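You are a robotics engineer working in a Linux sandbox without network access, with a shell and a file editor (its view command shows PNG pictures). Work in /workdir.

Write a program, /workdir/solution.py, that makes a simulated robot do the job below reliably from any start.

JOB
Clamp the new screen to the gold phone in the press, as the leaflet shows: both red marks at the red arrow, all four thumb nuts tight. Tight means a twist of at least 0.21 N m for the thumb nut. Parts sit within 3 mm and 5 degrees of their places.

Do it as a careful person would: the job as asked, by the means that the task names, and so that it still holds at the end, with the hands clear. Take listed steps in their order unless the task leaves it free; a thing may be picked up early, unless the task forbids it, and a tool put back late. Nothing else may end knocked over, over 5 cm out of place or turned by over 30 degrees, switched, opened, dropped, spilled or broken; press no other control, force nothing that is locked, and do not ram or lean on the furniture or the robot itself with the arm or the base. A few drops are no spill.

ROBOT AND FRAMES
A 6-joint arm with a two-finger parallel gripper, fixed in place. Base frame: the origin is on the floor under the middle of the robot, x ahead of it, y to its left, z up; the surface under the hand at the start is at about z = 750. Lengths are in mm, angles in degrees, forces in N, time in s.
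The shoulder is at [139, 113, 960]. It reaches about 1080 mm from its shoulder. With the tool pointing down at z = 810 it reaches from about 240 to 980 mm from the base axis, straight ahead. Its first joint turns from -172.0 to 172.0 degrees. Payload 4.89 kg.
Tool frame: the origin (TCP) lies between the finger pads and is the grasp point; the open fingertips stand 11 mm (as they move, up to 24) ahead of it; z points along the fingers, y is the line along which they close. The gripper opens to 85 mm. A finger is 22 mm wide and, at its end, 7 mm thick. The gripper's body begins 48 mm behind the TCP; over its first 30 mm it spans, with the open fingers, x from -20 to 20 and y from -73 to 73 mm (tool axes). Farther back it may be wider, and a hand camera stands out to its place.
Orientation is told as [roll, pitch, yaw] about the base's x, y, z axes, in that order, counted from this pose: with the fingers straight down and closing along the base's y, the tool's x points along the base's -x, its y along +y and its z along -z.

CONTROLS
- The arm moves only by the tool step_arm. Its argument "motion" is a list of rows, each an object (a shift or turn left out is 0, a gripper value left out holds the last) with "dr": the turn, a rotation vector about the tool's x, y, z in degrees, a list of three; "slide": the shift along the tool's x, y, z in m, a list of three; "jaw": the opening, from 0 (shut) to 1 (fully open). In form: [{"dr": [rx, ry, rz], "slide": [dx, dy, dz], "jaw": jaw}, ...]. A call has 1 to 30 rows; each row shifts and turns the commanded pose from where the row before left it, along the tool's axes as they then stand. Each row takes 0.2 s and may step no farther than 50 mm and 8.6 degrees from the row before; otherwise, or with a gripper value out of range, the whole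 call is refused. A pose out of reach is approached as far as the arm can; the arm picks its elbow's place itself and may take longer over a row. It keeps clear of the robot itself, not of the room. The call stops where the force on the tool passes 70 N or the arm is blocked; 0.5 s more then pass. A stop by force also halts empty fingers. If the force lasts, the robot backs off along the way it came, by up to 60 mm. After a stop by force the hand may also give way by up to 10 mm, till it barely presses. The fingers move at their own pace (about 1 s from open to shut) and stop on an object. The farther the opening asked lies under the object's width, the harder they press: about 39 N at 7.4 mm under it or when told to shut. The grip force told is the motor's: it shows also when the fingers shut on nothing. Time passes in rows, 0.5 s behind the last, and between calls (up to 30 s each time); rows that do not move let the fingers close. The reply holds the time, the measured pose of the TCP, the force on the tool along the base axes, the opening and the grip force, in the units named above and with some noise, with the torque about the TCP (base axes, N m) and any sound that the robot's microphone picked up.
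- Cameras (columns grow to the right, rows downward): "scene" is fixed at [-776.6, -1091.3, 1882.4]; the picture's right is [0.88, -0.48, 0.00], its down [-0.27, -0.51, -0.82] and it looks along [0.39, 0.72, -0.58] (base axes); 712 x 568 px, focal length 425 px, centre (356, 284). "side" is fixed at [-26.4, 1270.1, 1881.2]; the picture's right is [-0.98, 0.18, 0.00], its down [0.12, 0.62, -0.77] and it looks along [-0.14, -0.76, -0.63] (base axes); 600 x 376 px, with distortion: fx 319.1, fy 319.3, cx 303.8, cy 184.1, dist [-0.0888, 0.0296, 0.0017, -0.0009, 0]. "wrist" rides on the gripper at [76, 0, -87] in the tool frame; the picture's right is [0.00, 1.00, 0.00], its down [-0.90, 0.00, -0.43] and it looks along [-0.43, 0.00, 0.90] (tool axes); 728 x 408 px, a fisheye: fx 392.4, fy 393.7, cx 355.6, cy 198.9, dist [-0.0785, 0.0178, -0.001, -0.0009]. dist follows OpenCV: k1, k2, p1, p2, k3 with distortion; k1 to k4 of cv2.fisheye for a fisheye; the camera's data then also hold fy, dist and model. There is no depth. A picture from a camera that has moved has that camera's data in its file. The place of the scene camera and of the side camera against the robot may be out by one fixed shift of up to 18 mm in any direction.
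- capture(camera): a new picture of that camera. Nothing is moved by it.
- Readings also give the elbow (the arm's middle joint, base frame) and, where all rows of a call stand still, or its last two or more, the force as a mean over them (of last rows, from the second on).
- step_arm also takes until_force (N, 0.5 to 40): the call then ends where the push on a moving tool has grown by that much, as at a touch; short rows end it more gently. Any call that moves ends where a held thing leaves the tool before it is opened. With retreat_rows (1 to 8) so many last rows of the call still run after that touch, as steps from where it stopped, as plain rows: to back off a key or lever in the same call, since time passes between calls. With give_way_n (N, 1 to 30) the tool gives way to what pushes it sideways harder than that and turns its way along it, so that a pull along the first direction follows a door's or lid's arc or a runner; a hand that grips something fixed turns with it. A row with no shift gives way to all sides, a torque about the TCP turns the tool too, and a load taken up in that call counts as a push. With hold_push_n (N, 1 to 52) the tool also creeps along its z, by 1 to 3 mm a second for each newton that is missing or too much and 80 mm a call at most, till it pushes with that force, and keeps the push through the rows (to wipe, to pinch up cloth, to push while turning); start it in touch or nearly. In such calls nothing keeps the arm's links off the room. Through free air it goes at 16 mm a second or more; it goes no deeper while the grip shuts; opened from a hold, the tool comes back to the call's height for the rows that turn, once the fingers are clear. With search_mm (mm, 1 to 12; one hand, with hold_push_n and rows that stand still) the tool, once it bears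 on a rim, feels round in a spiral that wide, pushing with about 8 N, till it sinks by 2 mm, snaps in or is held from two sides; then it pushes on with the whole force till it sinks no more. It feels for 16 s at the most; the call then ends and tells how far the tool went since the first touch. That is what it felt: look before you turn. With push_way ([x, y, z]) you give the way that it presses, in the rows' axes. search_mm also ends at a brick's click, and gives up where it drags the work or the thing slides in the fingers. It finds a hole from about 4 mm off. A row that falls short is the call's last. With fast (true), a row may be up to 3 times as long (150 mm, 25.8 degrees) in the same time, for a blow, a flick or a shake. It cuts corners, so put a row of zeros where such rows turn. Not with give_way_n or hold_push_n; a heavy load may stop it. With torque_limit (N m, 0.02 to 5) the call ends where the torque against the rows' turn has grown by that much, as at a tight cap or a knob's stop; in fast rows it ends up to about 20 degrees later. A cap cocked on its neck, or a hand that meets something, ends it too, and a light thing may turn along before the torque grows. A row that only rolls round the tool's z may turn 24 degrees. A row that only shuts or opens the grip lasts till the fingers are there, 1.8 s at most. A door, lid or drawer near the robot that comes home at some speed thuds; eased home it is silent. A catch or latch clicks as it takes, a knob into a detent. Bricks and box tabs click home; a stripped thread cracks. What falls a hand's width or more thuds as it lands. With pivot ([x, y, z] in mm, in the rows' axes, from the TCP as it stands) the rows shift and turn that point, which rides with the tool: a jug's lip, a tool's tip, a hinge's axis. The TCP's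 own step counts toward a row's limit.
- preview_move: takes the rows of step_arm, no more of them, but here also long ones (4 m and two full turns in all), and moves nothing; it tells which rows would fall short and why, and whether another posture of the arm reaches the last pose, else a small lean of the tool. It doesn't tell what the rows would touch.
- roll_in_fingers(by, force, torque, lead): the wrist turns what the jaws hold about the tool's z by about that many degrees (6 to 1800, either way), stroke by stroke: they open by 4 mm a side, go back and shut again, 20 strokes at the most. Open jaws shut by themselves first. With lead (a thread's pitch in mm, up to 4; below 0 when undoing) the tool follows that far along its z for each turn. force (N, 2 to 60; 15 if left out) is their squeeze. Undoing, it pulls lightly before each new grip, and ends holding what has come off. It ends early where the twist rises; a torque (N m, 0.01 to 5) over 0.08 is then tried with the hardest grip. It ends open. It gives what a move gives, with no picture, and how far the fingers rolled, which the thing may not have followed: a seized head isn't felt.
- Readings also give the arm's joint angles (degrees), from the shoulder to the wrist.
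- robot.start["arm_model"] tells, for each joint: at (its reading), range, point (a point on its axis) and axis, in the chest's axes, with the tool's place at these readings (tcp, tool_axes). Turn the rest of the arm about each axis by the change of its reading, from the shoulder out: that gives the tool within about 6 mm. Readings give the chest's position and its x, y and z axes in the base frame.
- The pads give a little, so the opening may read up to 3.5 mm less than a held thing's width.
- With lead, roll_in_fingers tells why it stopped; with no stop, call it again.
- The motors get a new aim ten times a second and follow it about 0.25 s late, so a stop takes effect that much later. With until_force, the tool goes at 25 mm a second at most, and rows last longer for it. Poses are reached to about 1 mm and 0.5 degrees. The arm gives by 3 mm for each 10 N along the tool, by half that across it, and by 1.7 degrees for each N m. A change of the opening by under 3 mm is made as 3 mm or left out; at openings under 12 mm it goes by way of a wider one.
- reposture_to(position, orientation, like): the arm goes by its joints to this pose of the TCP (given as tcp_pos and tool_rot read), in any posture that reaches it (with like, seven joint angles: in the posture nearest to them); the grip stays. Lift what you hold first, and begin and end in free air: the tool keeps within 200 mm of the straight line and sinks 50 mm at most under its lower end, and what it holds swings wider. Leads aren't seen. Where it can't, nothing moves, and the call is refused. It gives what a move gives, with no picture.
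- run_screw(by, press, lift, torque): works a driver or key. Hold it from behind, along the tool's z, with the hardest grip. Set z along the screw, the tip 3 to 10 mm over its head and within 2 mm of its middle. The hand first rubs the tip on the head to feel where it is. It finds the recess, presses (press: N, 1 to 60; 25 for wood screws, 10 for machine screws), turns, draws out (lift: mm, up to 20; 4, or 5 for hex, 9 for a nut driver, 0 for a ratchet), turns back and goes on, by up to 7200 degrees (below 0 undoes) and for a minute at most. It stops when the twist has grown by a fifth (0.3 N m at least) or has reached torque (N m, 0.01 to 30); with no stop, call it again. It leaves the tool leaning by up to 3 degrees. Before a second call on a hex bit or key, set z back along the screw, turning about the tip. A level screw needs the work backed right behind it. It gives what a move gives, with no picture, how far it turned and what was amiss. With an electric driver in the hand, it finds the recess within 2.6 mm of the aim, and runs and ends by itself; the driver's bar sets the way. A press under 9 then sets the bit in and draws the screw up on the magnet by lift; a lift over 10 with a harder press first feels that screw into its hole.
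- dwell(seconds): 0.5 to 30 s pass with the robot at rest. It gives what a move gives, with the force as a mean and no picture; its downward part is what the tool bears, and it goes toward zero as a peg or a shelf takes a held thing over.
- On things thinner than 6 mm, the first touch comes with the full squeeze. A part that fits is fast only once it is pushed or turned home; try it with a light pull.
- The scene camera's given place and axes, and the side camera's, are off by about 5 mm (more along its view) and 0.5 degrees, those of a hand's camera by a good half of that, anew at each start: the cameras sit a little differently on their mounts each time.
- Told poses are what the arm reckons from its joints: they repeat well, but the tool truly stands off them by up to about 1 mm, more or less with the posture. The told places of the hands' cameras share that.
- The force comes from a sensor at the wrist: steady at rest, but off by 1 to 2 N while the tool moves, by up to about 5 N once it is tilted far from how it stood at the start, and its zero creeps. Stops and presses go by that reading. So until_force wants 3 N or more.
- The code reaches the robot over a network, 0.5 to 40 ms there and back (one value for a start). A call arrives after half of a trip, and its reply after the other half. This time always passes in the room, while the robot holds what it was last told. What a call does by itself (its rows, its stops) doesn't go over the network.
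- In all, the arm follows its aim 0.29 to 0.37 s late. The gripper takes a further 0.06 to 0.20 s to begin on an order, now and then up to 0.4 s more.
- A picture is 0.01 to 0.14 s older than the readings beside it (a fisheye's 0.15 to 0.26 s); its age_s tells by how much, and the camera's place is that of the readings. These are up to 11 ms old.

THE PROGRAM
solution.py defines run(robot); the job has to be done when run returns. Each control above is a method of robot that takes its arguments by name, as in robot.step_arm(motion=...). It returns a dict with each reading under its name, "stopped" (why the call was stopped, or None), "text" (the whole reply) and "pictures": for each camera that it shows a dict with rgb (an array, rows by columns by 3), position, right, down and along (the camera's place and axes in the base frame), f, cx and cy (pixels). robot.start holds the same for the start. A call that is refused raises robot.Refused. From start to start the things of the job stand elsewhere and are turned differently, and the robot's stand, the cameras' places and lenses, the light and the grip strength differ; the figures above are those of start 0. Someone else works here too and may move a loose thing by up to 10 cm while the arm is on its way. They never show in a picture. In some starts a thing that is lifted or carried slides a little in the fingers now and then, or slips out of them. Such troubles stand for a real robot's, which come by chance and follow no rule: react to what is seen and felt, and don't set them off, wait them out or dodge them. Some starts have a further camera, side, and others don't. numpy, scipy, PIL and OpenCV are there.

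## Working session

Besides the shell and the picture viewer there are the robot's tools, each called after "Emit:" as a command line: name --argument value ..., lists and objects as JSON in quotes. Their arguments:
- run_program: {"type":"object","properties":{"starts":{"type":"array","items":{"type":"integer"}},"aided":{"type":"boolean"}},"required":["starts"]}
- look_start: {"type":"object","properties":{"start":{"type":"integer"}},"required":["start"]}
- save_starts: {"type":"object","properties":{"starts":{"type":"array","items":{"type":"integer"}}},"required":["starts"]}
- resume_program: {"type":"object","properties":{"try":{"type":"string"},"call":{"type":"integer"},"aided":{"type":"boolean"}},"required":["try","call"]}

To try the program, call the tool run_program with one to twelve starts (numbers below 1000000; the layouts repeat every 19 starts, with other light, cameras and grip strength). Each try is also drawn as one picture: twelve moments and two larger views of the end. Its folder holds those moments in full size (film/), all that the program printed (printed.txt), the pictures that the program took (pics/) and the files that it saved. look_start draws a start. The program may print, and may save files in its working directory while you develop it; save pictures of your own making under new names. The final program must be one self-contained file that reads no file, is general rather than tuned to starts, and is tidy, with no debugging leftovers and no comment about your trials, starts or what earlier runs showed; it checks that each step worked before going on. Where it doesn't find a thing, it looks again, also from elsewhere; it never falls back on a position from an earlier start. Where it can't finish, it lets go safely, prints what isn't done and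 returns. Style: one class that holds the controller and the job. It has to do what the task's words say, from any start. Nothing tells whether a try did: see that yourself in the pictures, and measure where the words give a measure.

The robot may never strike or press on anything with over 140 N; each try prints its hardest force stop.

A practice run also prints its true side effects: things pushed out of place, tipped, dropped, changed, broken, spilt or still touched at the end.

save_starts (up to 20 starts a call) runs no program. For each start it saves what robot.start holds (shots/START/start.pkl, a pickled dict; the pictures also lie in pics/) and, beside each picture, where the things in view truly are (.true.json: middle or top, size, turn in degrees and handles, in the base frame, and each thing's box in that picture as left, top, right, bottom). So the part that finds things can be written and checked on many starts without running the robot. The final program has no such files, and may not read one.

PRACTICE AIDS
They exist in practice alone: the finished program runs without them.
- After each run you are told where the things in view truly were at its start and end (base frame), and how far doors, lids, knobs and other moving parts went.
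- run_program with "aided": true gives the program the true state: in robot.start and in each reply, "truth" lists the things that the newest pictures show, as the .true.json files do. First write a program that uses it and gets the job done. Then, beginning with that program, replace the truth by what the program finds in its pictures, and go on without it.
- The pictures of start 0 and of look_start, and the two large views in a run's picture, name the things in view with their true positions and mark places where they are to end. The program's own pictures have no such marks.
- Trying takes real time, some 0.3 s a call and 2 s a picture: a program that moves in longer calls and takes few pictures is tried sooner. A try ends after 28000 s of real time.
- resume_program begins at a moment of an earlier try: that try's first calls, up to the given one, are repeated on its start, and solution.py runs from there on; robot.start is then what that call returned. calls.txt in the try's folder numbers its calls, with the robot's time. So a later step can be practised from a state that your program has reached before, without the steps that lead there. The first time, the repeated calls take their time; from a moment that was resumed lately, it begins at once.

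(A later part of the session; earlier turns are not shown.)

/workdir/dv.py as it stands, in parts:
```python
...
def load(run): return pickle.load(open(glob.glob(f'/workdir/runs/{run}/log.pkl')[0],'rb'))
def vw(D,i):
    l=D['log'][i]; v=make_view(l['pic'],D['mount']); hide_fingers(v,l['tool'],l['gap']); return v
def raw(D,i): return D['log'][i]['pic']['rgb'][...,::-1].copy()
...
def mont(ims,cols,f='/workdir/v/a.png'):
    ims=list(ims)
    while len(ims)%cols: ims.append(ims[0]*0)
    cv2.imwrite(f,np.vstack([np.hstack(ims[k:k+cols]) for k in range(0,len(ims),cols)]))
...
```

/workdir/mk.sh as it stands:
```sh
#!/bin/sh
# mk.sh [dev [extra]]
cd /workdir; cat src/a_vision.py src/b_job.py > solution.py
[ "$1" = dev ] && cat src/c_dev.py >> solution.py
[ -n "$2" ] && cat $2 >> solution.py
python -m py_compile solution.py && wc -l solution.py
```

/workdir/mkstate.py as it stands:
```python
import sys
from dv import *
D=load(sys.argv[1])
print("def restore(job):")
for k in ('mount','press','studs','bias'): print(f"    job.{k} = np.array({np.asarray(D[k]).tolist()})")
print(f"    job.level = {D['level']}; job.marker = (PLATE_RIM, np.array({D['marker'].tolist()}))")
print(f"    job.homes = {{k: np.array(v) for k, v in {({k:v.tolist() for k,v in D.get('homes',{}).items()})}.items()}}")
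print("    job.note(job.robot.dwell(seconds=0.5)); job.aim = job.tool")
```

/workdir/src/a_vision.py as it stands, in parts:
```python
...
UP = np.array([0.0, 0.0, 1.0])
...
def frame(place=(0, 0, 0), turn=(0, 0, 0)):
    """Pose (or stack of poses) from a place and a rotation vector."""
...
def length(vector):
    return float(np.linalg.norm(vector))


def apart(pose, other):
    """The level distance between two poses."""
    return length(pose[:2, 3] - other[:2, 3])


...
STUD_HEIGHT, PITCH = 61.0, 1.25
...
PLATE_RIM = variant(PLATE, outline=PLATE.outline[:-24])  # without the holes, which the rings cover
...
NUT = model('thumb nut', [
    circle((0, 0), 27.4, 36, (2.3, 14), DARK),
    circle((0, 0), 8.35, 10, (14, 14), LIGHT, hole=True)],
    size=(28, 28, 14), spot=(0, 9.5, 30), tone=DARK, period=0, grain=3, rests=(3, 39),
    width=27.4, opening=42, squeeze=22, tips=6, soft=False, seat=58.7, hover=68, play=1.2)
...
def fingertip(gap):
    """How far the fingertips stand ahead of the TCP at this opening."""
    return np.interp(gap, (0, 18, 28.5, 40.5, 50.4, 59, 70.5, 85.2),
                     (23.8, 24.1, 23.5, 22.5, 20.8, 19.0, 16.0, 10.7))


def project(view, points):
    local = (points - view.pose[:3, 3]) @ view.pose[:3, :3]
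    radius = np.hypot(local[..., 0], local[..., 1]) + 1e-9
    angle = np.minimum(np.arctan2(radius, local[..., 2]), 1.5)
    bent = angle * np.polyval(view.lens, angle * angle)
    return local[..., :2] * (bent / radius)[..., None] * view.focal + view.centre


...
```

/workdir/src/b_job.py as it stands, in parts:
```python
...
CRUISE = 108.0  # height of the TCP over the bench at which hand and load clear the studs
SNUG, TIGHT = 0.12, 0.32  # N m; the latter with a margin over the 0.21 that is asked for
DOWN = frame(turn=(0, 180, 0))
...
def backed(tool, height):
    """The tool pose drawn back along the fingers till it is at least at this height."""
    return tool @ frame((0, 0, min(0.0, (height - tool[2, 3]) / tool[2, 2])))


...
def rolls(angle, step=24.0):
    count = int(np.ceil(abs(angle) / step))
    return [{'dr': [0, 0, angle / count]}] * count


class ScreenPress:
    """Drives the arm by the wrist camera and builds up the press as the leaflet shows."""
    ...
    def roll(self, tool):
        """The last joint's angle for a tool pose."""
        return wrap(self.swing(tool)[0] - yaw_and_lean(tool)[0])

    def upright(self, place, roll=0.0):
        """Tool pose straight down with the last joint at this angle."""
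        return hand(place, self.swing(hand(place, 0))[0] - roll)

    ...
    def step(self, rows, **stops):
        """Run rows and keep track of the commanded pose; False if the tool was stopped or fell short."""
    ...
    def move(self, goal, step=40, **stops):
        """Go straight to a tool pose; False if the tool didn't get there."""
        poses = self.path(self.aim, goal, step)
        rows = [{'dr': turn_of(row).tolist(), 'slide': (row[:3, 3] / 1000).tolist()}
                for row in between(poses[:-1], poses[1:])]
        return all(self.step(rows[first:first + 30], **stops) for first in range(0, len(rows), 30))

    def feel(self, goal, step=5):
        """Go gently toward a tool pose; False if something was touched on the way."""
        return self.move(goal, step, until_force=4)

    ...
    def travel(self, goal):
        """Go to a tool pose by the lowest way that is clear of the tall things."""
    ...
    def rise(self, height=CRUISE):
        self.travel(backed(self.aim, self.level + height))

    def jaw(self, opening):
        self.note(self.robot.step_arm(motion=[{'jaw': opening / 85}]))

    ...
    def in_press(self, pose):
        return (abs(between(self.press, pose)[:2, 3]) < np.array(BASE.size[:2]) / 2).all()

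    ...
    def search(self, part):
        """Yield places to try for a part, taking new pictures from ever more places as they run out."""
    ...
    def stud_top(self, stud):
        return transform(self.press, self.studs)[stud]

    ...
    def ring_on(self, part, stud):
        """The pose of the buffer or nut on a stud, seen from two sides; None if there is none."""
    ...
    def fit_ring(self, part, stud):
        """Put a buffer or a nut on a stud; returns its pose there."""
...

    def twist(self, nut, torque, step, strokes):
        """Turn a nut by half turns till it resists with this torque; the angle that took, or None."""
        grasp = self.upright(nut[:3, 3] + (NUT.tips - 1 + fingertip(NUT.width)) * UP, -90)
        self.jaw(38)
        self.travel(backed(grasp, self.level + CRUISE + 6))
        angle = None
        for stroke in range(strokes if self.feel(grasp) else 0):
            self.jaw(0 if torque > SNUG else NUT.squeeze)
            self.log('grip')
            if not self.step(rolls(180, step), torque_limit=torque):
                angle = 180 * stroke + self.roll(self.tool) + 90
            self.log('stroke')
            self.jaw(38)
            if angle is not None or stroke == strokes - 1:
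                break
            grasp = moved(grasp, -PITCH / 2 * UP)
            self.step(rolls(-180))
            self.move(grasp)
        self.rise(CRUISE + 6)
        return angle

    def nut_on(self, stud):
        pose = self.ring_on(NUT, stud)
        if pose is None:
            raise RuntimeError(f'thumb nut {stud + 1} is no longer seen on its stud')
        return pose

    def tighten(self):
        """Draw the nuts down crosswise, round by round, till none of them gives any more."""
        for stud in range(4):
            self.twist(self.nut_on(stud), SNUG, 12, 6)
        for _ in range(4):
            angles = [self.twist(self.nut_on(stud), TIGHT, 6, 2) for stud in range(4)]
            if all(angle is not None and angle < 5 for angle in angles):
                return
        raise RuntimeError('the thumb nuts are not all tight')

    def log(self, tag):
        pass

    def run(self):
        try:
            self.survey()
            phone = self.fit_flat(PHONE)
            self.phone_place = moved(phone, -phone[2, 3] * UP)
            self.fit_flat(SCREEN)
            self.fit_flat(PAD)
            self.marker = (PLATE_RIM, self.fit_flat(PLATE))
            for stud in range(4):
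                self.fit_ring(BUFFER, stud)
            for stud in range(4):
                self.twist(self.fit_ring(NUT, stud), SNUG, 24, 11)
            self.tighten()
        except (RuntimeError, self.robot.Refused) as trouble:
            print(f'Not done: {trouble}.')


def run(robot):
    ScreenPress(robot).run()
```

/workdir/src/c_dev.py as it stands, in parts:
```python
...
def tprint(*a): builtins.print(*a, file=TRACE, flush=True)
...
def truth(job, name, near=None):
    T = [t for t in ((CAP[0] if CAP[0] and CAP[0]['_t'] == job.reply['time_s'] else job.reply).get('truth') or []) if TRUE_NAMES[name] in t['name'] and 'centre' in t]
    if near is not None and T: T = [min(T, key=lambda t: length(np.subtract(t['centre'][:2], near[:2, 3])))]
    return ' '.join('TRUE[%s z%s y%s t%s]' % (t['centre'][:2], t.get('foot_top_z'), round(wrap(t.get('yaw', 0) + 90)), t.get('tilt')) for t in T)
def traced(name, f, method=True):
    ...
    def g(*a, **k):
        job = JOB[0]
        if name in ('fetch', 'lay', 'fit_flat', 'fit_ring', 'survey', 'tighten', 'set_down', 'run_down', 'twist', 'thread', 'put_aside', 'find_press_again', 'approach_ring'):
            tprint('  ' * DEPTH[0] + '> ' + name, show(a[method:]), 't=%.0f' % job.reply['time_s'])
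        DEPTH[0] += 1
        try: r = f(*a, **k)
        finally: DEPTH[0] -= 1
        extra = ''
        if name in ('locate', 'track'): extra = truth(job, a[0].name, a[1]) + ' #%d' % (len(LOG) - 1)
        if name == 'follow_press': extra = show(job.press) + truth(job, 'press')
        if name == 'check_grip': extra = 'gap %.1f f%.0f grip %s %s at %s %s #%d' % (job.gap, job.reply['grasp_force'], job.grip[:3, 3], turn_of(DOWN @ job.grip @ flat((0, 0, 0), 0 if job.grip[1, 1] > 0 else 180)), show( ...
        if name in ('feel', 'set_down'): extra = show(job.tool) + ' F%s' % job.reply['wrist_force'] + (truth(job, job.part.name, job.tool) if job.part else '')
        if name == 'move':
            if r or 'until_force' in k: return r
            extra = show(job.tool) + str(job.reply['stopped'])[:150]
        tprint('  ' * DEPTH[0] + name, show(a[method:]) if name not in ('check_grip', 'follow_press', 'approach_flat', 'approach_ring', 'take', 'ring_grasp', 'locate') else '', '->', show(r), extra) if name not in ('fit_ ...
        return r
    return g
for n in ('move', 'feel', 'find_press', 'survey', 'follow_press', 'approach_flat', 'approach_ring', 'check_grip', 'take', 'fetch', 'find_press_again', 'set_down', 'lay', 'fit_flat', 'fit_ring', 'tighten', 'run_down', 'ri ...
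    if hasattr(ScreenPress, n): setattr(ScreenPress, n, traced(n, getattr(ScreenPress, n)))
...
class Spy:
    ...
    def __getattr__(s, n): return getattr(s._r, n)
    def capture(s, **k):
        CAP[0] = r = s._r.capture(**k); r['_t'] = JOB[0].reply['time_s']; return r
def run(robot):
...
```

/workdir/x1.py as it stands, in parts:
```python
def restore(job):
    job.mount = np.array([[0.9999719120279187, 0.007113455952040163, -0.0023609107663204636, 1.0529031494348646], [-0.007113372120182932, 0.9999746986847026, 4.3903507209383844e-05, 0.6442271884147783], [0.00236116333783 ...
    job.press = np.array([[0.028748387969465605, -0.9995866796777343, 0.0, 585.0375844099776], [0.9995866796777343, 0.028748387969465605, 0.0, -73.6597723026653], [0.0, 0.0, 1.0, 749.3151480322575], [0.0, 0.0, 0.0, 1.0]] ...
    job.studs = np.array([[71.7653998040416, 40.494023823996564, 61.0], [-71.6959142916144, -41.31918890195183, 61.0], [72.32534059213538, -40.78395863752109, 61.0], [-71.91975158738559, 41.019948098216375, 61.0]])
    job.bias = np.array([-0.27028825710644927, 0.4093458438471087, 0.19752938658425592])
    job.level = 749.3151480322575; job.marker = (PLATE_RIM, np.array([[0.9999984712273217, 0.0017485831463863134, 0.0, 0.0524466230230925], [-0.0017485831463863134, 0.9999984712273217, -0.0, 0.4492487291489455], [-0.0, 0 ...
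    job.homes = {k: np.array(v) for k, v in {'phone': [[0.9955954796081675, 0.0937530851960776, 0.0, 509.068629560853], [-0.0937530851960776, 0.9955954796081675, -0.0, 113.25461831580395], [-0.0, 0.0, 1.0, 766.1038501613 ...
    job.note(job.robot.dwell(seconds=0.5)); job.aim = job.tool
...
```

Emit:
resume_program --try "019_start2" --call 671 --aided true

```text
start 2: the program ran to its end; ended at 1346 s after 301 calls; force stops 0; side effects: none; picture: runs/021_start2/film.png
truly, at the start (base frame, mm): press base middle [585.0, -73.0, 781.0], turned -2.0 degrees; gold phone body middle [510.0, 114.0, 770.0], turned -95.0 degrees; new screen middle [518.0, 204.0, 767.0], turned -95.0 degrees; orange foam pad middle [638.0, 147.0, 770.0], turned -5.0 degrees; blue pressure plate middle [342.0, -161.0, 764.0], turned 138.0 degrees; yellow buffer middle [436.0, -13.0, 756.0], turned 118.0 degrees; yellow buffer middle [621.0, -311.0, 762.0], turned 97.0 degrees; yellow buffer middle [507.0, -223.0, 756.0], turned 148.0 degrees; yellow buffer middle [662.0, -224.0, 756.0], turned -135.0 degrees; thumb nut middle [460.0, -376.0, 763.0], turned 19.0 degrees; thumb nut middle [533.0, -369.0, 763.0], turned -54.0 degrees; thumb nut middle [579.0, -354.0, 763.0], turned -90.0 degrees; thumb nut middle [697.0, -440.0, 757.0], turned 164.0 degrees; press leaflet middle [808.0, -21.0, 883.0], turned -88.0 degrees; ribbed plywood board middle [561.0, 154.0, 758.0], turned -95.0 degrees; plywood peg board middle [551.0, -327.0, 755.0], turned -90.0 degrees
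truly, at the end (base frame, mm): press base middle [585.0, -73.0, 781.0], turned -2.0 degrees; blue pressure plate middle [584.0, -73.0, 797.0], turned 178.0 degrees; yellow buffer middle [541.0, -144.0, 795.0], turned -164.0 degrees; yellow buffer middle [627.0, -2.0, 795.0], turned 16.0 degrees; yellow buffer middle [624.0, -146.0, 795.0], turned -38.0 degrees; thumb nut middle [628.0, -2.0, 809.0], turned -66.0 degrees; thumb nut middle [542.0, -144.0, 809.0], turned 45.0 degrees; thumb nut middle [624.0, -146.0, 809.0], turned 5.0 degrees; thumb nut middle [546.0, 0.0, 809.0], turned 93.0 degrees; plywood peg board middle [551.0, -327.0, 755.0], turned -90.0 degrees; press leaflet middle [808.0, -21.0, 883.0], turned -88.0 degrees; shield can middle [567.0, -443.0, 764.0], turned -92.0 degrees; ribbed plywood board middle [561.0, 155.0, 758.0], turned -95.0 degrees; rear camera middle [623.0, -445.0, 766.0], turned -92.0 degrees; charging board middle [563.0, -505.0, 766.0], turned -92.0 degrees; small blue kitting tray middle [563.0, -505.0, 758.0], turned -92.0 degrees
tion.py", line 1148, in exp
    job.tighten()
    ~~~~~~~~~~~^^
  File "solution.py", line 1097, in g
    try: r = f(*a, **k)
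             ~^^^^^^^^^
  File "solution.py", line 1041, in tighten
    raise RuntimeError('the thumb nuts are not all tight')
RuntimeError: the thumb nuts are not all tight

END t=1346 real=464 cpu=6
```

```bash
cd /workdir; grep -E '^ *(grip|stroke|twist)' runs/021_start2/trace.txt | sed -e 's/^ *//' -e 's/T<[^>]*>//' -e 's/(P<[^)]*)//' | awk '/^grip/{g=$7" "$8" "$9" "$10; next} {print g" | "$0; g=""}' | cut -c1-240 | head -50
```

```text
0.0 gap 26.0 19.1 | stroke  F [-0.6, -0.8, 0.4] T -0.03 gap 26.0 18.9  TRUE[[546.0, 0.0] z[801.0, 816.0] y-129 t0] 
-0.04 gap 26.0 18.8 | stroke  F [-1.1, -0.9, 1.1] T -0.14 gap 26.0 19.2 stopped in row 5: the torque grew by the amount asked; the commanded pose is now the measured one TRUE[[546.0, 0.0] z[801.0, 816.0] y-177 t0] 
 | twist  -> 228.45 
-0.02 gap 26.0 19.2 | stroke  F [2.7, -0.9, 1.0] T 0.02 gap 26.0 19.2  TRUE[[624.0, -146.0] z[802.0, 817.0] y-141 t0] 
-0.01 gap 26.0 19.2 | stroke  F [0.3, -1.3, 0.3] T -0.11 gap 26.0 20.4 stopped in row 12: the torque grew by the amount asked; the commanded pose is now the measured one TRUE[[624.0, -146.0] z[801.0, 816.0] y95 t0] 
 | twist  -> 302.82 
-0.01 gap 26.0 19.2 | stroke  F [1.0, 2.4, 0.2] T 0.01 gap 26.0 18.5  TRUE[[628.0, -2.0] z[801.0, 816.0] y53 t0] 
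-0.02 gap 26.0 19.1 | stroke  F [-0.1, -0.2, 0.5] T -0.15 gap 25.6 18.6 stopped in row 3: the torque grew by the amount asked; the commanded pose is now the measured one TRUE[[628.0, -2.0] z[801.0, 816.0] y40 t0] 
 | twist  -> 193.73 
-0.01 gap 26.0 18.6 | stroke  F [-0.6, -0.8, 0.3] T -0.01 gap 26.0 19.4  TRUE[[542.0, -144.0] z[801.0, 816.0] y170 t0] 
0.01 gap 26.0 18.7 | stroke  F [-0.1, -0.6, 0.4] T -0.18 gap 25.6 18.5 stopped in row 4: the torque grew by the amount asked; the commanded pose is now the measured one TRUE[[542.0, -144.0] z[801.0, 816.0] y149 t0] 
 | twist  -> 201.09 
-0.08 gap 26.4 24.7 | stroke  F [-0.2, 0.1, -0.1] T -0.12 gap 26.0 25.1 stopped in row 3: the torque grew by the amount asked; the commanded pose is now the measured one TRUE[[546.0, 0.0] z[801.0, 816.0] y-177 t0] 
 | twist  -> 4.71 
0.02 gap 27.2 24.5 | stroke  F [-0.3, -0.1, 1.0] T 0.01 gap 26.0 24.6 stopped in row 8: the torque grew by the amount asked; the commanded pose is now the measured one TRUE[[624.0, -146.0] z[801.0, 816.0] y95 t0] 
 | twist  -> 36.96 
-0.03 gap 27.6 24.9 | stroke  F [-0.1, -0.5, 0.6] T -0.26 gap 26.0 24.6 stopped in row 6: the torque grew by the amount asked; the commanded pose is now the measured one TRUE[[628.0, -2.0] z[801.0, 816.0] y31 t0] 
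 | twist  -> 22.37 
0.01 gap 27.9 25.4 | stroke  F [0.4, -0.1, 0.6] T -0.34 gap 26.0 24.5 stopped in row 7: the torque grew by the amount asked; the commanded pose is now the measured one TRUE[[542.0, -144.0] z[801.0, 816.0] y140 t0] 
 | twist  -> 30.34 
-0.11 gap 26.4 25.2 | stroke  F [-0.3, -0.4, 1.0] T -0.1 gap 26.0 24.3 stopped in row 3: the torque grew by the amount asked; the commanded pose is now the measured one TRUE[[546.0, 0.0] z[801.0, 816.0] y-177 t0] 
 | twist  -> 4.84 
0.03 gap 27.2 25.1 | stroke  F [-0.9, -0.8, 0.7] T 0.11 gap 26.0 24.5 stopped in row 8: the torque grew by the amount asked; the commanded pose is now the measured one TRUE[[624.0, -146.0] z[801.0, 816.0] y95 t0] 
 | twist  -> 36.90 
0.03 gap 27.9 24.8 | stroke  F [-0.1, -0.6, 0.3] T -0.4 gap 26.0 24.6 stopped in row 7: the torque grew by the amount asked; the commanded pose is now the measured one TRUE[[628.0, -2.0] z[801.0, 816.0] y26 t0] 
 | twist  -> 27.08 
0.0 gap 27.6 25.0 | stroke  F [-0.3, -0.6, 0.4] T -0.34 gap 26.0 24.9 stopped in row 8: the torque grew by the amount asked; the commanded pose is now the measured one TRUE[[542.0, -144.0] z[801.0, 816.0] y136 t0] 
 | twist  -> 33.59 
-0.1 gap 26.4 24.5 | stroke  F [-0.3, -0.1, 0.3] T -0.1 gap 26.0 24.6 stopped in row 3: the torque grew by the amount asked; the commanded pose is now the measured one TRUE[[546.0, 0.0] z[801.0, 816.0] y-177 t0] 
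 | twist  -> 4.88 
-0.04 gap 27.2 24.4 | stroke  F [-0.1, -0.3, 1.4] T 0.05 gap 26.0 24.5 stopped in row 8: the torque grew by the amount asked; the commanded pose is now the measured one TRUE[[624.0, -146.0] z[801.0, 816.0] y95 t0] 
 | twist  -> 36.70 
0.01 gap 27.9 24.3 | stroke  F [-1.2, 0.3, 2.0] T -0.21 gap 26.0 23.9 stopped in row 7: the torque grew by the amount asked; the commanded pose is now the measured one TRUE[[628.0, -2.0] z[801.0, 816.0] y24 t0] 
 | twist  -> 29.76 
0.03 gap 27.2 24.6 | stroke  F [0.0, -1.1, 1.1] T -0.03 gap 26.0 24.7 stopped in row 8: the torque grew by the amount asked; the commanded pose is now the measured one TRUE[[542.0, -144.0] z[801.0, 816.0] y135 t0] 
 | twist  -> 36.49 
-0.09 gap 26.4 25.3 | stroke  F [0.2, -0.5, 0.4] T -0.08 gap 26.0 25.3 stopped in row 3: the torque grew by the amount asked; the commanded pose is now the measured one TRUE[[546.0, 0.0] z[801.0, 816.0] y-177 t0] 
 | twist  -> 4.84 
0.02 gap 27.2 24.8 | stroke  F [0.1, -0.9, 0.6] T 0.05 gap 26.0 24.5 stopped in row 8: the torque grew by the amount asked; the commanded pose is now the measured one TRUE[[624.0, -146.0] z[801.0, 816.0] y94 t0] 
 | twist  -> 37.11 
0.03 gap 27.6 25.3 | stroke  F [0.3, -0.2, 0.4] T 0.01 gap 26.0 25.0 stopped in row 7: the torque grew by the amount asked; the commanded pose is now the measured one TRUE[[628.0, -2.0] z[801.0, 816.0] y24 t0] 
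 | twist  -> 30.94 
-0.01 gap 27.2 25.0 | stroke  F [0.0, -0.5, 0.4] T -0.1 gap 27.6 23.8 stopped in row 3: the torque grew by the amount asked; the commanded pose is now the measured one TRUE[[542.0, -144.0] z[801.0, 816.0] y135 t0] 
 | twist  -> 2.16 
```

```bash
cd /workdir && python - <<'E'
s=open('src/b_job.py').read()
def sub(a,b,new):
    global s
    i=s.index(a); j=s.index(b,i) if b else len(s)
    s=s[:i]+new+s[j:]
s=s.replace("SNUG, TIGHT = 0.12, 0.32  # N m; the latter with a margin over the 0.21 that is asked for","SNUG, ENOUGH, TIGHT = 0.1, 0.26, 0.34  # N m; the last two leave a margin over the 0.21 that is asked for")
sub("    def twist(","    def log(",'''    def nut_on(self, stud):
        pose = self.ring_on(NUT, stud)
        if pose is None:
            raise RuntimeError(f'thumb nut {stud + 1} is no longer seen on its stud')
        return pose

    def straddle(self, nut):
        """Lower the open fingers round a nut on its stud; False if they meet something."""
        grasp = self.upright(nut[:3, 3] + (NUT.tips - 1 + fingertip(NUT.width)) * UP, -90)
        self.jaw(38)
        self.travel(backed(grasp, self.level + CRUISE + 6))
        return self.feel(grasp)

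    def run_down(self, nut, strokes, step):
        """Spin a nut down by at most so many half turns; True if it has come to bear."""
        bears = False
        for stroke in range(strokes if self.straddle(nut) else 0):
            if stroke:
                self.step(rolls(-180))
                self.move(self.upright(nut[:3, 3] + (NUT.tips - 1 + fingertip(NUT.width) - stroke * PITCH / 2) * UP, -90))
            self.jaw(NUT.squeeze)
            bears = not self.step(rolls(180, step), torque_limit=SNUG)
            self.log('stroke')
            self.jaw(38)
            if bears:
                break
        self.rise(CRUISE + 6)
        return bears

    def draw_tight(self, nut):
        """Turn a nut by small steps till it bears the full twist; True if it did so and hardly gave."""
        twist = peak = gave = 0
        if self.straddle(nut):
            zero = self.robot.dwell(seconds=0.5)['ft_torque'][2]
            self.jaw(0)
            self.log('grip')
            while peak < TIGHT and self.roll(self.tool) < 100 and not (peak > ENOUGH and twist < peak - 0.08):
                gave += 2.5 * (twist > SNUG)
                if not self.step(rolls(2.5 if twist > SNUG else 5)):
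                    break
                twist = self.reply['ft_torque'][2] - zero
                peak = max(peak, twist)
                self.log('nudge')
            self.jaw(38)
        self.rise(CRUISE + 6)
        return peak > ENOUGH and gave < 12

    def tighten(self):
        """Draw the nuts down crosswise, round by round, till none of them gives any more."""
        for stud in range(4):
            if not any(self.run_down(self.nut_on(stud), 8, 8) for _ in range(3)):
                raise RuntimeError(f'thumb nut {stud + 1} does not come to bear')
        for done in range(6):
            if all([self.draw_tight(self.nut_on(stud)) for stud in range(4)]) and done:
                return
        raise RuntimeError('the thumb nuts are not all tight')

''')
s=s.replace("self.twist(self.fit_ring(NUT, stud), SNUG, 24, 11)","self.run_down(self.fit_ring(NUT, stud), 11, 24)")
open('src/b_job.py','w').write(s)
s=open('src/c_dev.py').read()
s=s.replace("'ring_on', 'twist',","'ring_on', 'draw_tight',").replace("'run_down', 'survey', 'fetch')","'survey', 'fetch')")
open('src/c_dev.py','w').write(s)
E
cat > nud.sh <<'E'
#!/bin/bash
grep -E '^ *(grip|nudge|draw_tight|run_down)' runs/$1/trace.txt | python3 -c "
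import sys,re
o=''
for l in sys.stdin:
    l=l.strip()
    if l.startswith(('grip','nudge')):
        T=re.search(r' T (\S+) gap (\S+) (\S+)',l); y=re.search(r'\] y(-?\d+) t',l)
        if l.startswith('grip'): o='f%s y%s:'%(T[3],y and y[1])
        else: o+=' %d'%round(float(T[1])*100)
        last=y and y[1]
    else: print(l.split()[0],l.split()[-1],o,'y',last if o else ''); o=''
"
E
chmod +x nud.sh; ./mk.sh dev x1.py
```

```text
1169 solution.py
```

Emit:
resume_program --try "019_start2" --call 671 --aided true

```text
start 2: the program ran to its end; ended at 1238 s after 222 calls; force stops 0; side effects: none; picture: runs/022_start2/film.png
truly, at the start (base frame, mm): press base middle [585.0, -73.0, 781.0], turned -2.0 degrees; gold phone body middle [510.0, 114.0, 770.0], turned -95.0 degrees; new screen middle [518.0, 204.0, 767.0], turned -95.0 degrees; orange foam pad middle [638.0, 147.0, 770.0], turned -5.0 degrees; blue pressure plate middle [342.0, -161.0, 764.0], turned 138.0 degrees; yellow buffer middle [436.0, -13.0, 756.0], turned 118.0 degrees; yellow buffer middle [621.0, -311.0, 762.0], turned 97.0 degrees; yellow buffer middle [507.0, -223.0, 756.0], turned 148.0 degrees; yellow buffer middle [662.0, -224.0, 756.0], turned -135.0 degrees; thumb nut middle [460.0, -376.0, 763.0], turned 19.0 degrees; thumb nut middle [533.0, -369.0, 763.0], turned -54.0 degrees; thumb nut middle [579.0, -354.0, 763.0], turned -90.0 degrees; thumb nut middle [697.0, -440.0, 757.0], turned 164.0 degrees; press leaflet middle [808.0, -21.0, 883.0], turned -88.0 degrees; ribbed plywood board middle [561.0, 154.0, 758.0], turned -95.0 degrees; plywood peg board middle [551.0, -327.0, 755.0], turned -90.0 degrees
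truly, at the end (base frame, mm): press base middle [585.0, -73.0, 781.0], turned -2.0 degrees; blue pressure plate middle [585.0, -73.0, 797.0], turned 179.0 degrees; yellow buffer middle [541.0, -144.0, 786.0], turned -164.0 degrees; yellow buffer middle [628.0, -1.0, 795.0], turned 16.0 degrees; yellow buffer middle [624.0, -146.0, 795.0], turned -38.0 degrees; thumb nut middle [628.0, -2.0, 809.0], turned -64.0 degrees; thumb nut middle [542.0, -143.0, 809.0], turned 70.0 degrees; thumb nut middle [624.0, -146.0, 809.0], turned -5.0 degrees; thumb nut middle [546.0, 1.0, 809.0], turned 78.0 degrees; plywood peg board middle [551.0, -327.0, 755.0], turned -90.0 degrees; press leaflet middle [808.0, -21.0, 883.0], turned -88.0 degrees; sim reader middle [511.0, -441.0, 765.0], turned -92.0 degrees; shield can middle [567.0, -443.0, 764.0], turned -92.0 degrees; ribbed plywood board middle [561.0, 155.0, 758.0], turned -95.0 degrees; rear camera middle [623.0, -445.0, 766.0], turned -92.0 degrees; charging board middle [563.0, -505.0, 766.0], turned -92.0 degrees
END t=1238 real=422 cpu=4
```

```bash
cd /workdir; ./nud.sh 022_start2
```

```text
run_down True  y 
run_down True  y 
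run_down True  y 
run_down True  y 
draw_tight True f24.2 y168: 9 2 -6 32 44 y 168
draw_tight True f25.1 y85: 44 y 85
draw_tight False f24.8 y40: 0 -5 15 20 19 26 30 35 y 28
draw_tight False f24.1 y178: 22 24 23 27 30 27 36 y 160
draw_tight True f24.9 y168: 9 -2 -9 27 39 y 168
draw_tight True f24.7 y85: 45 y 85
draw_tight True f25.1 y28: 18 14 12 6 1 -7 29 38 y 26
draw_tight True f25.0 y160: -1 18 40 y 160
```

```bash
cd /workdir && python - <<'E'
from dv import *
D=load('022_start2'); L=D['log']
for i,l in enumerate(L):
    T=l['truth']
    f=lambda n:[(t['foot_top_z'],t['tilt']) for t in T if n in t['name'] and 'centre' in t and length(np.subtract(t['centre'][:2],(542,-144)))<10]
    print(i,round(l['t']),f('buffer'),f('nut'),[(t['foot_top_z'],t['tilt']) for t in T if 'plate' in t['name'] and 'centre' in t][:1])
E
grep -E '^ *stroke' runs/022_start2/trace.txt | sed -e 's/^ *//' -e 's/stopped in row \([0-9]*\)[^T]*/row\1 /' | cut -c1-170; ls runs/022_start2 runs/022_start2/film
```

```text
0 956 [] [([802.0, 817.0], 0)] [([783.0, 811.0], 0)]
1 958 [([789.0, 801.0], 0)] [([802.0, 817.0], 0)] [([783.0, 811.0], 0)]
2 991 [([789.0, 802.0], 0)] [([802.0, 817.0], 0)] [([783.0, 812.0], 0)]
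3 993 [([789.0, 802.0], 0)] [([802.0, 817.0], 0)] [([783.0, 812.0], 0)]
4 1022 [([789.0, 801.0], 0)] [([802.0, 817.0], 0)] [([783.0, 811.0], 0)]
5 1024 [([789.0, 801.0], 0)] [([802.0, 817.0], 0)] [([783.0, 811.0], 0)]
6 1054 [([780.0, 792.0], 0)] [([802.0, 817.0], 0)] [([783.0, 811.0], 0)]
7 1056 [] [([802.0, 817.0], 0)] [([783.0, 811.0], 0)]
8 1072 [] [([801.0, 816.0], 0)] [([783.0, 811.0], 0)]
9 1074 [([780.0, 792.0], 0)] [([801.0, 816.0], 0)] [([783.0, 811.0], 0)]
10 1094 [([780.0, 792.0], 0)] [([801.0, 816.0], 0)] [([783.0, 811.0], 0)]
11 1096 [([780.0, 792.0], 0)] [([801.0, 816.0], 0)] [([783.0, 811.0], 0)]
12 1113 [([780.0, 792.0], 0)] [([801.0, 816.0], 0)] [([783.0, 811.0], 0)]
13 1115 [([780.0, 792.0], 0)] [([801.0, 816.0], 0)] [([783.0, 811.0], 0)]
14 1138 [([780.0, 792.0], 0)] [([801.0, 816.0], 0)] [([783.0, 811.0], 0)]
15 1140 [] [([801.0, 816.0], 0)] [([783.0, 811.0], 0)]
16 1159 [] [([801.0, 816.0], 0)] [([783.0, 811.0], 0)]
17 1161 [([780.0, 792.0], 0)] [([801.0, 816.0], 0)] [([783.0, 811.0], 0)]
18 1181 [([780.0, 792.0], 0)] [([801.0, 816.0], 0)] [([783.0, 811.0], 0)]
19 1183 [([780.0, 792.0], 0)] [([801.0, 816.0], 0)] [([783.0, 811.0], 0)]
20 1200 [([780.0, 792.0], 0)] [([801.0, 816.0], 0)] [([783.0, 811.0], 0)]
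21 1202 [([780.0, 792.0], 0)] [([801.0, 816.0], 0)] [([783.0, 811.0], 0)]
22 1225 [([780.0, 792.0], 0)] [([801.0, 816.0], 0)] [([783.0, 811.0], 0)]
23 1227 [] [([801.0, 816.0], 0)] [([783.0, 811.0], 0)]
stroke T<546.2 0.2 829.8 y-106.3 t0.1> F [-0.2, 2.3, 0.4] T 0.01 gap 26.0 19.1  TRUE[[546.0, 0.0] z[801.0, 816.0] y-129 t0] 
stroke T<545.4 -0.3 830.0 y9.7 t0.3> F [0.1, 0.3, 0.2] T -0.36 gap 26.0 19.0 row10 TRUE[[546.0, 0.0] z[801.0, 816.0] y166 t0] 
stroke T<623.9 -146.2 830.1 y-117.7 t0.2> F [0.9, -0.4, -2.2] T -0.06 gap 26.0 19.2  TRUE[[624.0, -146.0] z[802.0, 817.0] y-140 t0] 
stroke T<623.8 -146.9 830.4 y-73.6 t0.1> F [-0.8, -0.5, 0.4] T -0.19 gap 26.0 20.1 row19 TRUE[[624.0, -146.0] z[801.0, 816.0] y84 t0] 
stroke T<627.6 -2.8 830.1 y-103.9 t0.1> F [-0.1, -0.7, -1.9] T -0.01 gap 26.0 18.6  TRUE[[628.0, -2.0] z[801.0, 816.0] y53 t0] 
stroke T<627.7 -2.4 830.2 y62.8 t0.1> F [-0.3, -0.2, 0.7] T -0.15 gap 25.6 19.4 row4 TRUE[[628.0, -2.0] z[801.0, 816.0] y40 t0] 
stroke T<541.5 -144.4 830.1 y-114.9 t0.2> F [-0.2, -0.7, 0.3] T -0.2 gap 26.0 19.1 row23 TRUE[[542.0, -143.0] z[801.0, 816.0] y177 t0] 
runs/022_start2:
calls.txt
film
film.png
log.pkl
pics
printed.txt
solution.py
trace.txt

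runs/022_start2/film:
00_949s.png
01_1000s.png
02_1000s.png
03_1053s.png
04_1053s.png
05_1112s.png
06_1112s.png
07_1171s.png
08_1171s.png
09_1233s.png
10_1233s.png
11_1238s.png
```

```bash
cd /workdir && python - <<'E'
from dv import *
D=load('022_start2'); L=D['log']; ims=[]
for i in (1,3,4,5,6,9,11,12,13,14):
    v=vw(D,i); u=project(v,np.array([[542,-144,797.]]))[0]
    im=cv2.resize(cv2.getRectSubPix(raw(D,i),(100,100),(float(u[0]),float(u[1]))),None,fx=3,fy=3,interpolation=cv2.INTER_CUBIC); im=np.uint8(255*(im/255.)**.6); cv2.putText(im,'%d'%i,(3,16),0,.6,(255,0,255),2); ims.append(im)
mont(ims,5)
E
```

```text
(no output)
```

View /workdir/v/a.png

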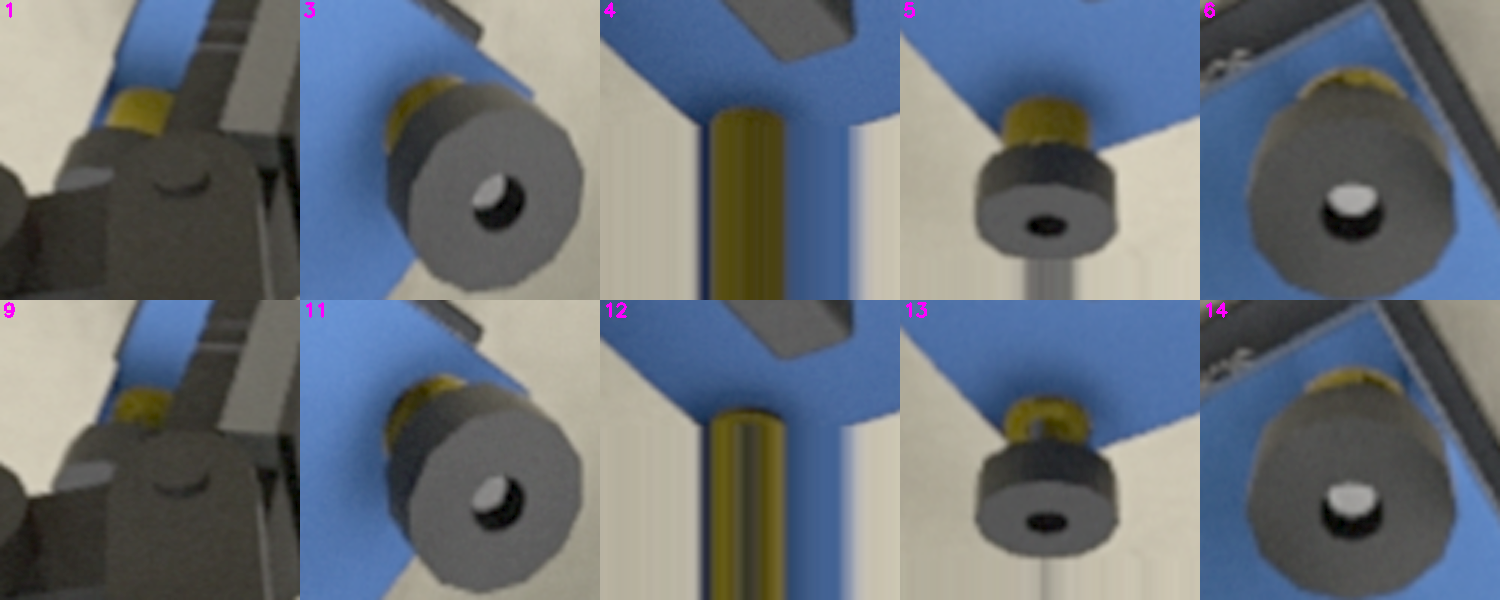

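```bash
cd /workdir && python - <<'E'
s=open('src/c_dev.py').read()
s=s.replace("""    def capture(s, **k):
""","""    last = {}
    def step_arm(s, **k):
        r = s._r.step_arm(**k); job = JOB[0]
        if job.press is not None and job.marker[0] is PLATE_RIM:
            for t in r.get('truth') or []:
                if 'centre' in t and (t['name'] in ('yellow buffer', 'blue pressure plate', 'orange foam pad', 'new screen')) and t['centre'][2] < 798 and job.in_press(frame(t['centre'])):
                    key = t['name'][:6] + str(int(np.argmin([apart(frame(t['centre']), frame(job.stud_top(i))) for i in range(4)])) if 'buffer' in t['name'] else '')
                    now = (t['foot_top_z'], t['tilt'])
                    if s.last.get(key) != now and not job.part: tprint('WATCH t=%.1f' % r['time_s'], key, now, 'rows', len(k['motion']), list(k['motion'][0])); s.last[key] = now
        return r
    def capture(s, **k):
""")
open('src/c_dev.py','w').write(s)
E
python mkstate.py 019_start2 > x1.py; cat >> x1.py <<'E'
def exp(job):
    restore(job)
    for stud in range(4): job.run_down(job.nut_on(stud), 8, 8)
    job.nut_on(0)
ScreenPress.run = exp
E
./mk.sh dev x1.py; awk '$2>1020 && $2<1056' runs/022_start2/calls.txt
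```

```text
1180 solution.py
711 1021.1 s step_arm
712 1022.1 s dwell
713 1022.1 s capture
714 1023.3 s step_arm
715 1024.3 s dwell
716 1024.3 s capture
717 1025.2 s step_arm
718 1030.8 s step_arm
719 1032.8 s step_arm
720 1034.2 s step_arm
721 1041.5 s step_arm
722 1043.3 s step_arm
723 1045.6 s step_arm
724 1046.4 s step_arm
725 1047.8 s step_arm
726 1048.9 s step_arm
727 1050.0 s step_arm
728 1050.8 s step_arm
729 1051.6 s step_arm
730 1053.2 s step_arm
731 1054.2 s dwell
732 1054.2 s capture
733 1055.2 s step_arm
```

Emit:
resume_program --try "019_start2" --call 671 --aided true

```text
start 2: the program ran to its end; ended at 1064 s after 73 calls; force stops 0; side effects: none; picture: runs/023_start2/film.png
truly, at the start (base frame, mm): press base middle [585.0, -73.0, 781.0], turned -2.0 degrees; gold phone body middle [510.0, 114.0, 770.0], turned -95.0 degrees; new screen middle [518.0, 204.0, 767.0], turned -95.0 degrees; orange foam pad middle [638.0, 147.0, 770.0], turned -5.0 degrees; blue pressure plate middle [342.0, -161.0, 764.0], turned 138.0 degrees; yellow buffer middle [436.0, -13.0, 756.0], turned 118.0 degrees; yellow buffer middle [621.0, -311.0, 762.0], turned 97.0 degrees; yellow buffer middle [507.0, -223.0, 756.0], turned 148.0 degrees; yellow buffer middle [662.0, -224.0, 756.0], turned -135.0 degrees; thumb nut middle [460.0, -376.0, 763.0], turned 19.0 degrees; thumb nut middle [533.0, -369.0, 763.0], turned -54.0 degrees; thumb nut middle [579.0, -354.0, 763.0], turned -90.0 degrees; thumb nut middle [697.0, -440.0, 757.0], turned 164.0 degrees; press leaflet middle [808.0, -21.0, 883.0], turned -88.0 degrees; ribbed plywood board middle [561.0, 154.0, 758.0], turned -95.0 degrees; plywood peg board middle [551.0,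 -327.0, 755.0], turned -90.0 degrees
truly, at the end (base frame, mm): press base middle [585.0, -73.0, 781.0], turned -2.0 degrees; blue pressure plate middle [584.0, -73.0, 798.0], turned 178.0 degrees; yellow buffer middle [541.0, -144.0, 795.0], turned -164.0 degrees; yellow buffer middle [628.0, -2.0, 796.0], turned 16.0 degrees; yellow buffer middle [624.0, -147.0, 796.0], turned -39.0 degrees; thumb nut middle [628.0, -2.0, 809.0], turned 69.0 degrees; thumb nut middle [542.0, -144.0, 809.0], turned -31.0 degrees; thumb nut middle [624.0, -146.0, 810.0], turned -57.0 degrees; thumb nut middle [546.0, 0.0, 809.0], turned 50.0 degrees; press leaflet middle [808.0, -21.0, 883.0], turned -88.0 degrees; ribbed plywood board middle [561.0, 155.0, 758.0], turned -95.0 degrees; plywood peg board middle [551.0, -327.0, 755.0], turned -90.0 degrees; shield can middle [567.0, -443.0, 764.0], turned -92.0 degrees; pink cloth middle [445.0, 358.0, 772.0], its own corners [[403.0, 458.0, 751.0], [405.0, 372.0, 751.0], [507.0, 258.0, 751.0], [511.0, 387.0, 751.0]], 24% lying open
END t=1064 real=161 cpu=2
```

```bash
cd /workdir; grep -E '^ *(stroke|WATCH)' runs/023_start2/trace.txt | sed -e 's/^ *//' -e 's/stopped in row \([0-9]*\)[^T]*/row\1 /' -e 's/T<[^>]*>//' | cut -c1-130
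```

```text
WATCH t=955.0 blue p ([783.0, 811.0], 0) rows 16 ['dr', 'slide']
WATCH t=955.0 yellow2 ([789.0, 801.0], 0) rows 16 ['dr', 'slide']
WATCH t=955.0 yellow1 ([789.0, 801.0], 0) rows 16 ['dr', 'slide']
WATCH t=955.0 yellow0 ([789.0, 801.0], 0) rows 16 ['dr', 'slide']
WATCH t=959.1 yellow3 ([789.0, 801.0], 0) rows 1 ['jaw']
stroke  F [-0.1, -0.5, -0.2] T 0.02 gap 26.0 18.9  TRUE[[546.0, 0.0] z[801.0, 816.0] y-129 t0] 
WATCH t=983.3 yellow3 ([789.0, 802.0], 1) rows 23 ['dr']
WATCH t=983.3 yellow2 ([790.0, 802.0], 1) rows 23 ['dr']
WATCH t=983.3 yellow1 ([790.0, 802.0], 0) rows 23 ['dr']
stroke  F [0.3, -0.8, 0.5] T -0.32 gap 26.0 19.7 row14 TRUE[[546.0, 0.0] z[801.0, 816.0] y140 t0] 
WATCH t=984.5 yellow3 ([789.0, 801.0], 1) rows 1 ['jaw']
WATCH t=984.5 yellow2 ([790.0, 802.0], 0) rows 1 ['jaw']
WATCH t=999.8 yellow3 ([789.0, 802.0], 1) rows 1 ['jaw']
stroke  F [-0.1, -0.4, 0.5] T -0.08 gap 26.0 18.8 row3 TRUE[[624.0, -146.0] z[802.0, 817.0] y33 t0] 
WATCH t=1001.8 yellow3 ([789.0, 801.0], 1) rows 1 ['jaw']
WATCH t=1026.0 yellow3 ([790.0, 802.0], 0) rows 23 ['dr']
stroke  F [0.4, -0.3, 0.3] T -0.05 gap 26.0 18.9 row11 TRUE[[628.0, -2.0] z[802.0, 817.0] y159 t0] 
WATCH t=1027.2 yellow3 ([789.0, 802.0], 0) rows 1 ['jaw']
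WATCH t=1047.1 blue p ([783.0, 812.0], 0) rows 23 ['dr']
stroke  F [1.1, -1.2, -2.9] T -0.01 gap 26.0 19.3  TRUE[[542.0, -144.0] z[801.0, 816.0] y170 t0] 
stroke  F [-0.6, 0.1, 0.9] T -0.22 gap 26.0 19.2 row15 TRUE[[542.0, -144.0] z[801.0, 816.0] y59 t0] 
```

```bash
cd /workdir && cat > solution.py <<'E'
def run(robot):
    r = robot.start
    for k in range(2):
        T = r.get('truth') or []
        print(r['time_s'], r['tcp_pos'], [(t['name'][-6:], t['centre'][:2], t['foot_top_z'], t['tilt']) for t in T if 'centre' in t and ('buffer' in t['name'] or 'plate' in t['name'])])
        r = robot.step_arm(motion=[{'slide': [0, 0, 0]}])
E
```

```text
(no output)
```

Emit:
resume_program --try "022_start2" --call 725 --aided true

```text
start 2: the program ran to its end; ended at 1049 s after 2 calls; force stops 0; side effects: sp nut1 is still touched; picture: runs/024_start2/film.png
truly, at the start (base frame, mm): press base middle [585.0, -73.0, 781.0], turned -2.0 degrees; gold phone body middle [510.0, 114.0, 770.0], turned -95.0 degrees; new screen middle [518.0, 204.0, 767.0], turned -95.0 degrees; orange foam pad middle [638.0, 147.0, 770.0], turned -5.0 degrees; blue pressure plate middle [342.0, -161.0, 764.0], turned 138.0 degrees; yellow buffer middle [436.0, -13.0, 756.0], turned 118.0 degrees; yellow buffer middle [621.0, -311.0, 762.0], turned 97.0 degrees; yellow buffer middle [507.0, -223.0, 756.0], turned 148.0 degrees; yellow buffer middle [662.0, -224.0, 756.0], turned -135.0 degrees; thumb nut middle [460.0, -376.0, 763.0], turned 19.0 degrees; thumb nut middle [533.0, -369.0, 763.0], turned -54.0 degrees; thumb nut middle [579.0, -354.0, 763.0], turned -90.0 degrees; thumb nut middle [697.0, -440.0, 757.0], turned 164.0 degrees; press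 leaflet middle [808.0, -21.0, 883.0], turned -88.0 degrees; ribbed plywood board middle [561.0, 154.0, 758.0], turned -95.0 degrees; plywood peg board middle [551.0, -327.0, 755.0], turned -90.0 degrees
truly, at the end (base frame, mm): press base middle [585.0, -73.0, 781.0], turned -2.0 degrees; blue pressure plate middle [585.0, -73.0, 797.0], turned 179.0 degrees; yellow buffer middle [542.0, -144.0, 786.0], turned -164.0 degrees; yellow buffer middle [628.0, -1.0, 795.0], turned 16.0 degrees; yellow buffer middle [624.0, -146.0, 795.0], turned -38.0 degrees; yellow buffer middle [546.0, 0.0, 795.0], turned -170.0 degrees; thumb nut middle [628.0, -2.0, 809.0], turned -37.0 degrees; thumb nut middle [542.0, -143.0, 809.0], turned -100.0 degrees; thumb nut middle [624.0, -146.0, 809.0], turned -5.0 degrees; thumb nut middle [546.0, 1.0, 809.0], turned 78.0 degrees; press leaflet middle [808.0, -21.0, 883.0], turned -88.0 degrees; ribbed plywood board middle [561.0, 155.0, 758.0], turned -95.0 degrees; plywood peg board middle [551.0, -327.0, 755.0], turned -90.0 degrees; pink cloth middle [445.0, 358.0, 772.0], its own corners [[403.0, 458.0, 751.0], [405.0, 372.0, 751.0], [507.0, 258.0, 751.0], [511.0, 387.0, 751.0]], 24% lying open
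1047.8 [627.7, -1.9, 830.4] [(' plate', [585.0, -73.0], [783.0, 811.0], 0), ('buffer', [628.0, -1.0], [789.0, 801.0], 0), ('buffer', [624.0, -146.0], [789.0, 801.0], 0), ('buffer', [546.0, 0.0], [789.0, 801.0], 0)]
1048.6 [627.7, -1.9, 830.4] [(' plate', [585.0, -73.0], [783.0, 811.0], 0), ('buffer', [628.0, -1.0], [789.0, 801.0], 0), ('buffer', [624.0, -146.0], [789.0, 801.0], 0), ('buffer', [546.0, 0.0], [789.0, 801.0], 0)]
```

```bash
cd /workdir && cat > solution.py <<'E'
def run(robot):
    r = robot.start; last = None
    for k in range(30):
        r = robot.step_arm(motion=[{'slide': [0, 0, 0]}] * 4)
        T = r.get('truth') or []
        now = [(t['centre'][:2], t['foot_top_z'], t['tilt'], t['yaw']) for t in T if 'centre' in t and ('buffer' in t['name'] or 'plate' in t['name'])]
        if now != last: print(r['time_s'], str(now).replace('.0', ''))
        last = now
E
```

```text
(no output)
```

Emit:
resume_program --try "022_start2" --call 716 --aided true

```text
start 2: the program ran to its end; ended at 1066 s after 30 calls; force stops 0; side effects: none; picture: runs/025_start2/film.png
truly, at the start (base frame, mm): press base middle [585.0, -73.0, 781.0], turned -2.0 degrees; gold phone body middle [510.0, 114.0, 770.0], turned -95.0 degrees; new screen middle [518.0, 204.0, 767.0], turned -95.0 degrees; orange foam pad middle [638.0, 147.0, 770.0], turned -5.0 degrees; blue pressure plate middle [342.0, -161.0, 764.0], turned 138.0 degrees; yellow buffer middle [436.0, -13.0, 756.0], turned 118.0 degrees; yellow buffer middle [621.0, -311.0, 762.0], turned 97.0 degrees; yellow buffer middle [507.0, -223.0, 756.0], turned 148.0 degrees; yellow buffer middle [662.0, -224.0, 756.0], turned -135.0 degrees; thumb nut middle [460.0, -376.0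, 763.0], turned 19.0 degrees; thumb nut middle [533.0, -369.0, 763.0], turned -54.0 degrees; thumb nut middle [579.0, -354.0, 763.0], turned -90.0 degrees; thumb nut middle [697.0, -440.0, 757.0], turned 164.0 degrees; press leaflet middle [808.0, -21.0, 883.0], turned -88.0 degrees; ribbed plywood board middle [561.0, 154.0, 758.0], turned -95.0 degrees; plywood peg board middle [551.0, -327.0, 755.0], turned -90.0 degrees
truly, at the end (base frame, mm): press base middle [585.0, -73.0, 781.0], turned -2.0 degrees; blue pressure plate middle [584.0, -73.0, 797.0], turned 178.0 degrees; yellow buffer middle [541.0, -144.0, 795.0], turned -164.0 degrees; yellow buffer middle [624.0, -146.0, 795.0], turned -38.0 degrees; yellow buffer middle [546.0, 0.0, 795.0], turned -171.0 degrees; thumb nut middle [628.0, -2.0, 809.0], turned 143.0 degrees; thumb nut middle [542.0, -144.0, 809.0], turned -100.0 degrees; thumb nut middle [624.0, -146.0, 809.0], turned -6.0 degrees; thumb nut middle [546.0, 0.0, 809.0], turned 77.0 degrees; press leaflet middle [808.0, -21.0, 883.0], turned -88.0 degrees; ribbed plywood board middle [561.0, 155.0, 758.0], turned -95.0 degrees; plywood peg board middle [551.0, -327.0, 755.0], turned -90.0 degrees; shield can middle [567.0, -443.0, 764.0], turned -92.0 degrees; pink cloth middle [445.0, 358.0, 772.0], its own corners [[403.0, 458.0, 751.0], [405.0, 372.0, 751.0], [507.0, 258.0, 751.0], [511.0, 387.0, 751.0]], 24% lying open
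1025.7 [([584, -73], [783, 811], 0, 178), ([541, -144], [789, 801], 0, -164), ([624, -146], [789, 801], 0, -38), ([546, 0], [789, 801], 0, -171)]
```

```bash
cd /workdir && cat > solution.py <<'E'
import math
def run(robot):
    r = robot.start
    def show(tag, r):
        T = r.get('truth') or []
        print(tag, r['time_s'], r['wrist_force'], r['ft_torque'][2], r['finger_gap'], str([(t['centre'][:2], t['foot_top_z'][0], t['yaw']) for t in T if 'centre' in t and ('buffer' in t['name'] and t['centre'][1] < -100 and t['centre'][0] < 580 or 'press base' in t['name'])]).replace('.0', ''))
    show('start', r)
    show('stroke', robot.step_arm(motion=[{'dr': [0, 0, 180 / 23]}] * 23, torque_limit=0.1))
    show('open', robot.step_arm(motion=[{'jaw': 38 / 85}]))
    show('back', robot.step_arm(motion=[{'dr': [0, 0, -22.5]}] * 8))
    show('shut', robot.step_arm(motion=[{'jaw': 22 / 85}]))
E
python - <<'E'
import pickle,glob,json
print(open('/workdir/runs/022_start2/calls.txt').read()[:200])
E
ls runs/022_start2/pics | head -3; ls runs/022_start2/pics | wc -l
```

```text
1 1.5 s step_arm
2 3.5 s step_arm
3 5.5 s step_arm
4 6.5 s dwell
5 6.5 s capture
6 8.6 s step_arm
7 9.6 s dwell
8 9.6 s capture
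9 11.8 s step_arm
10 12.8 s dwell
11 12.8 s capture
12 15.1 s step_arm
1
727_wrist.json
727_wrist.png
730_wrist.json
48
```

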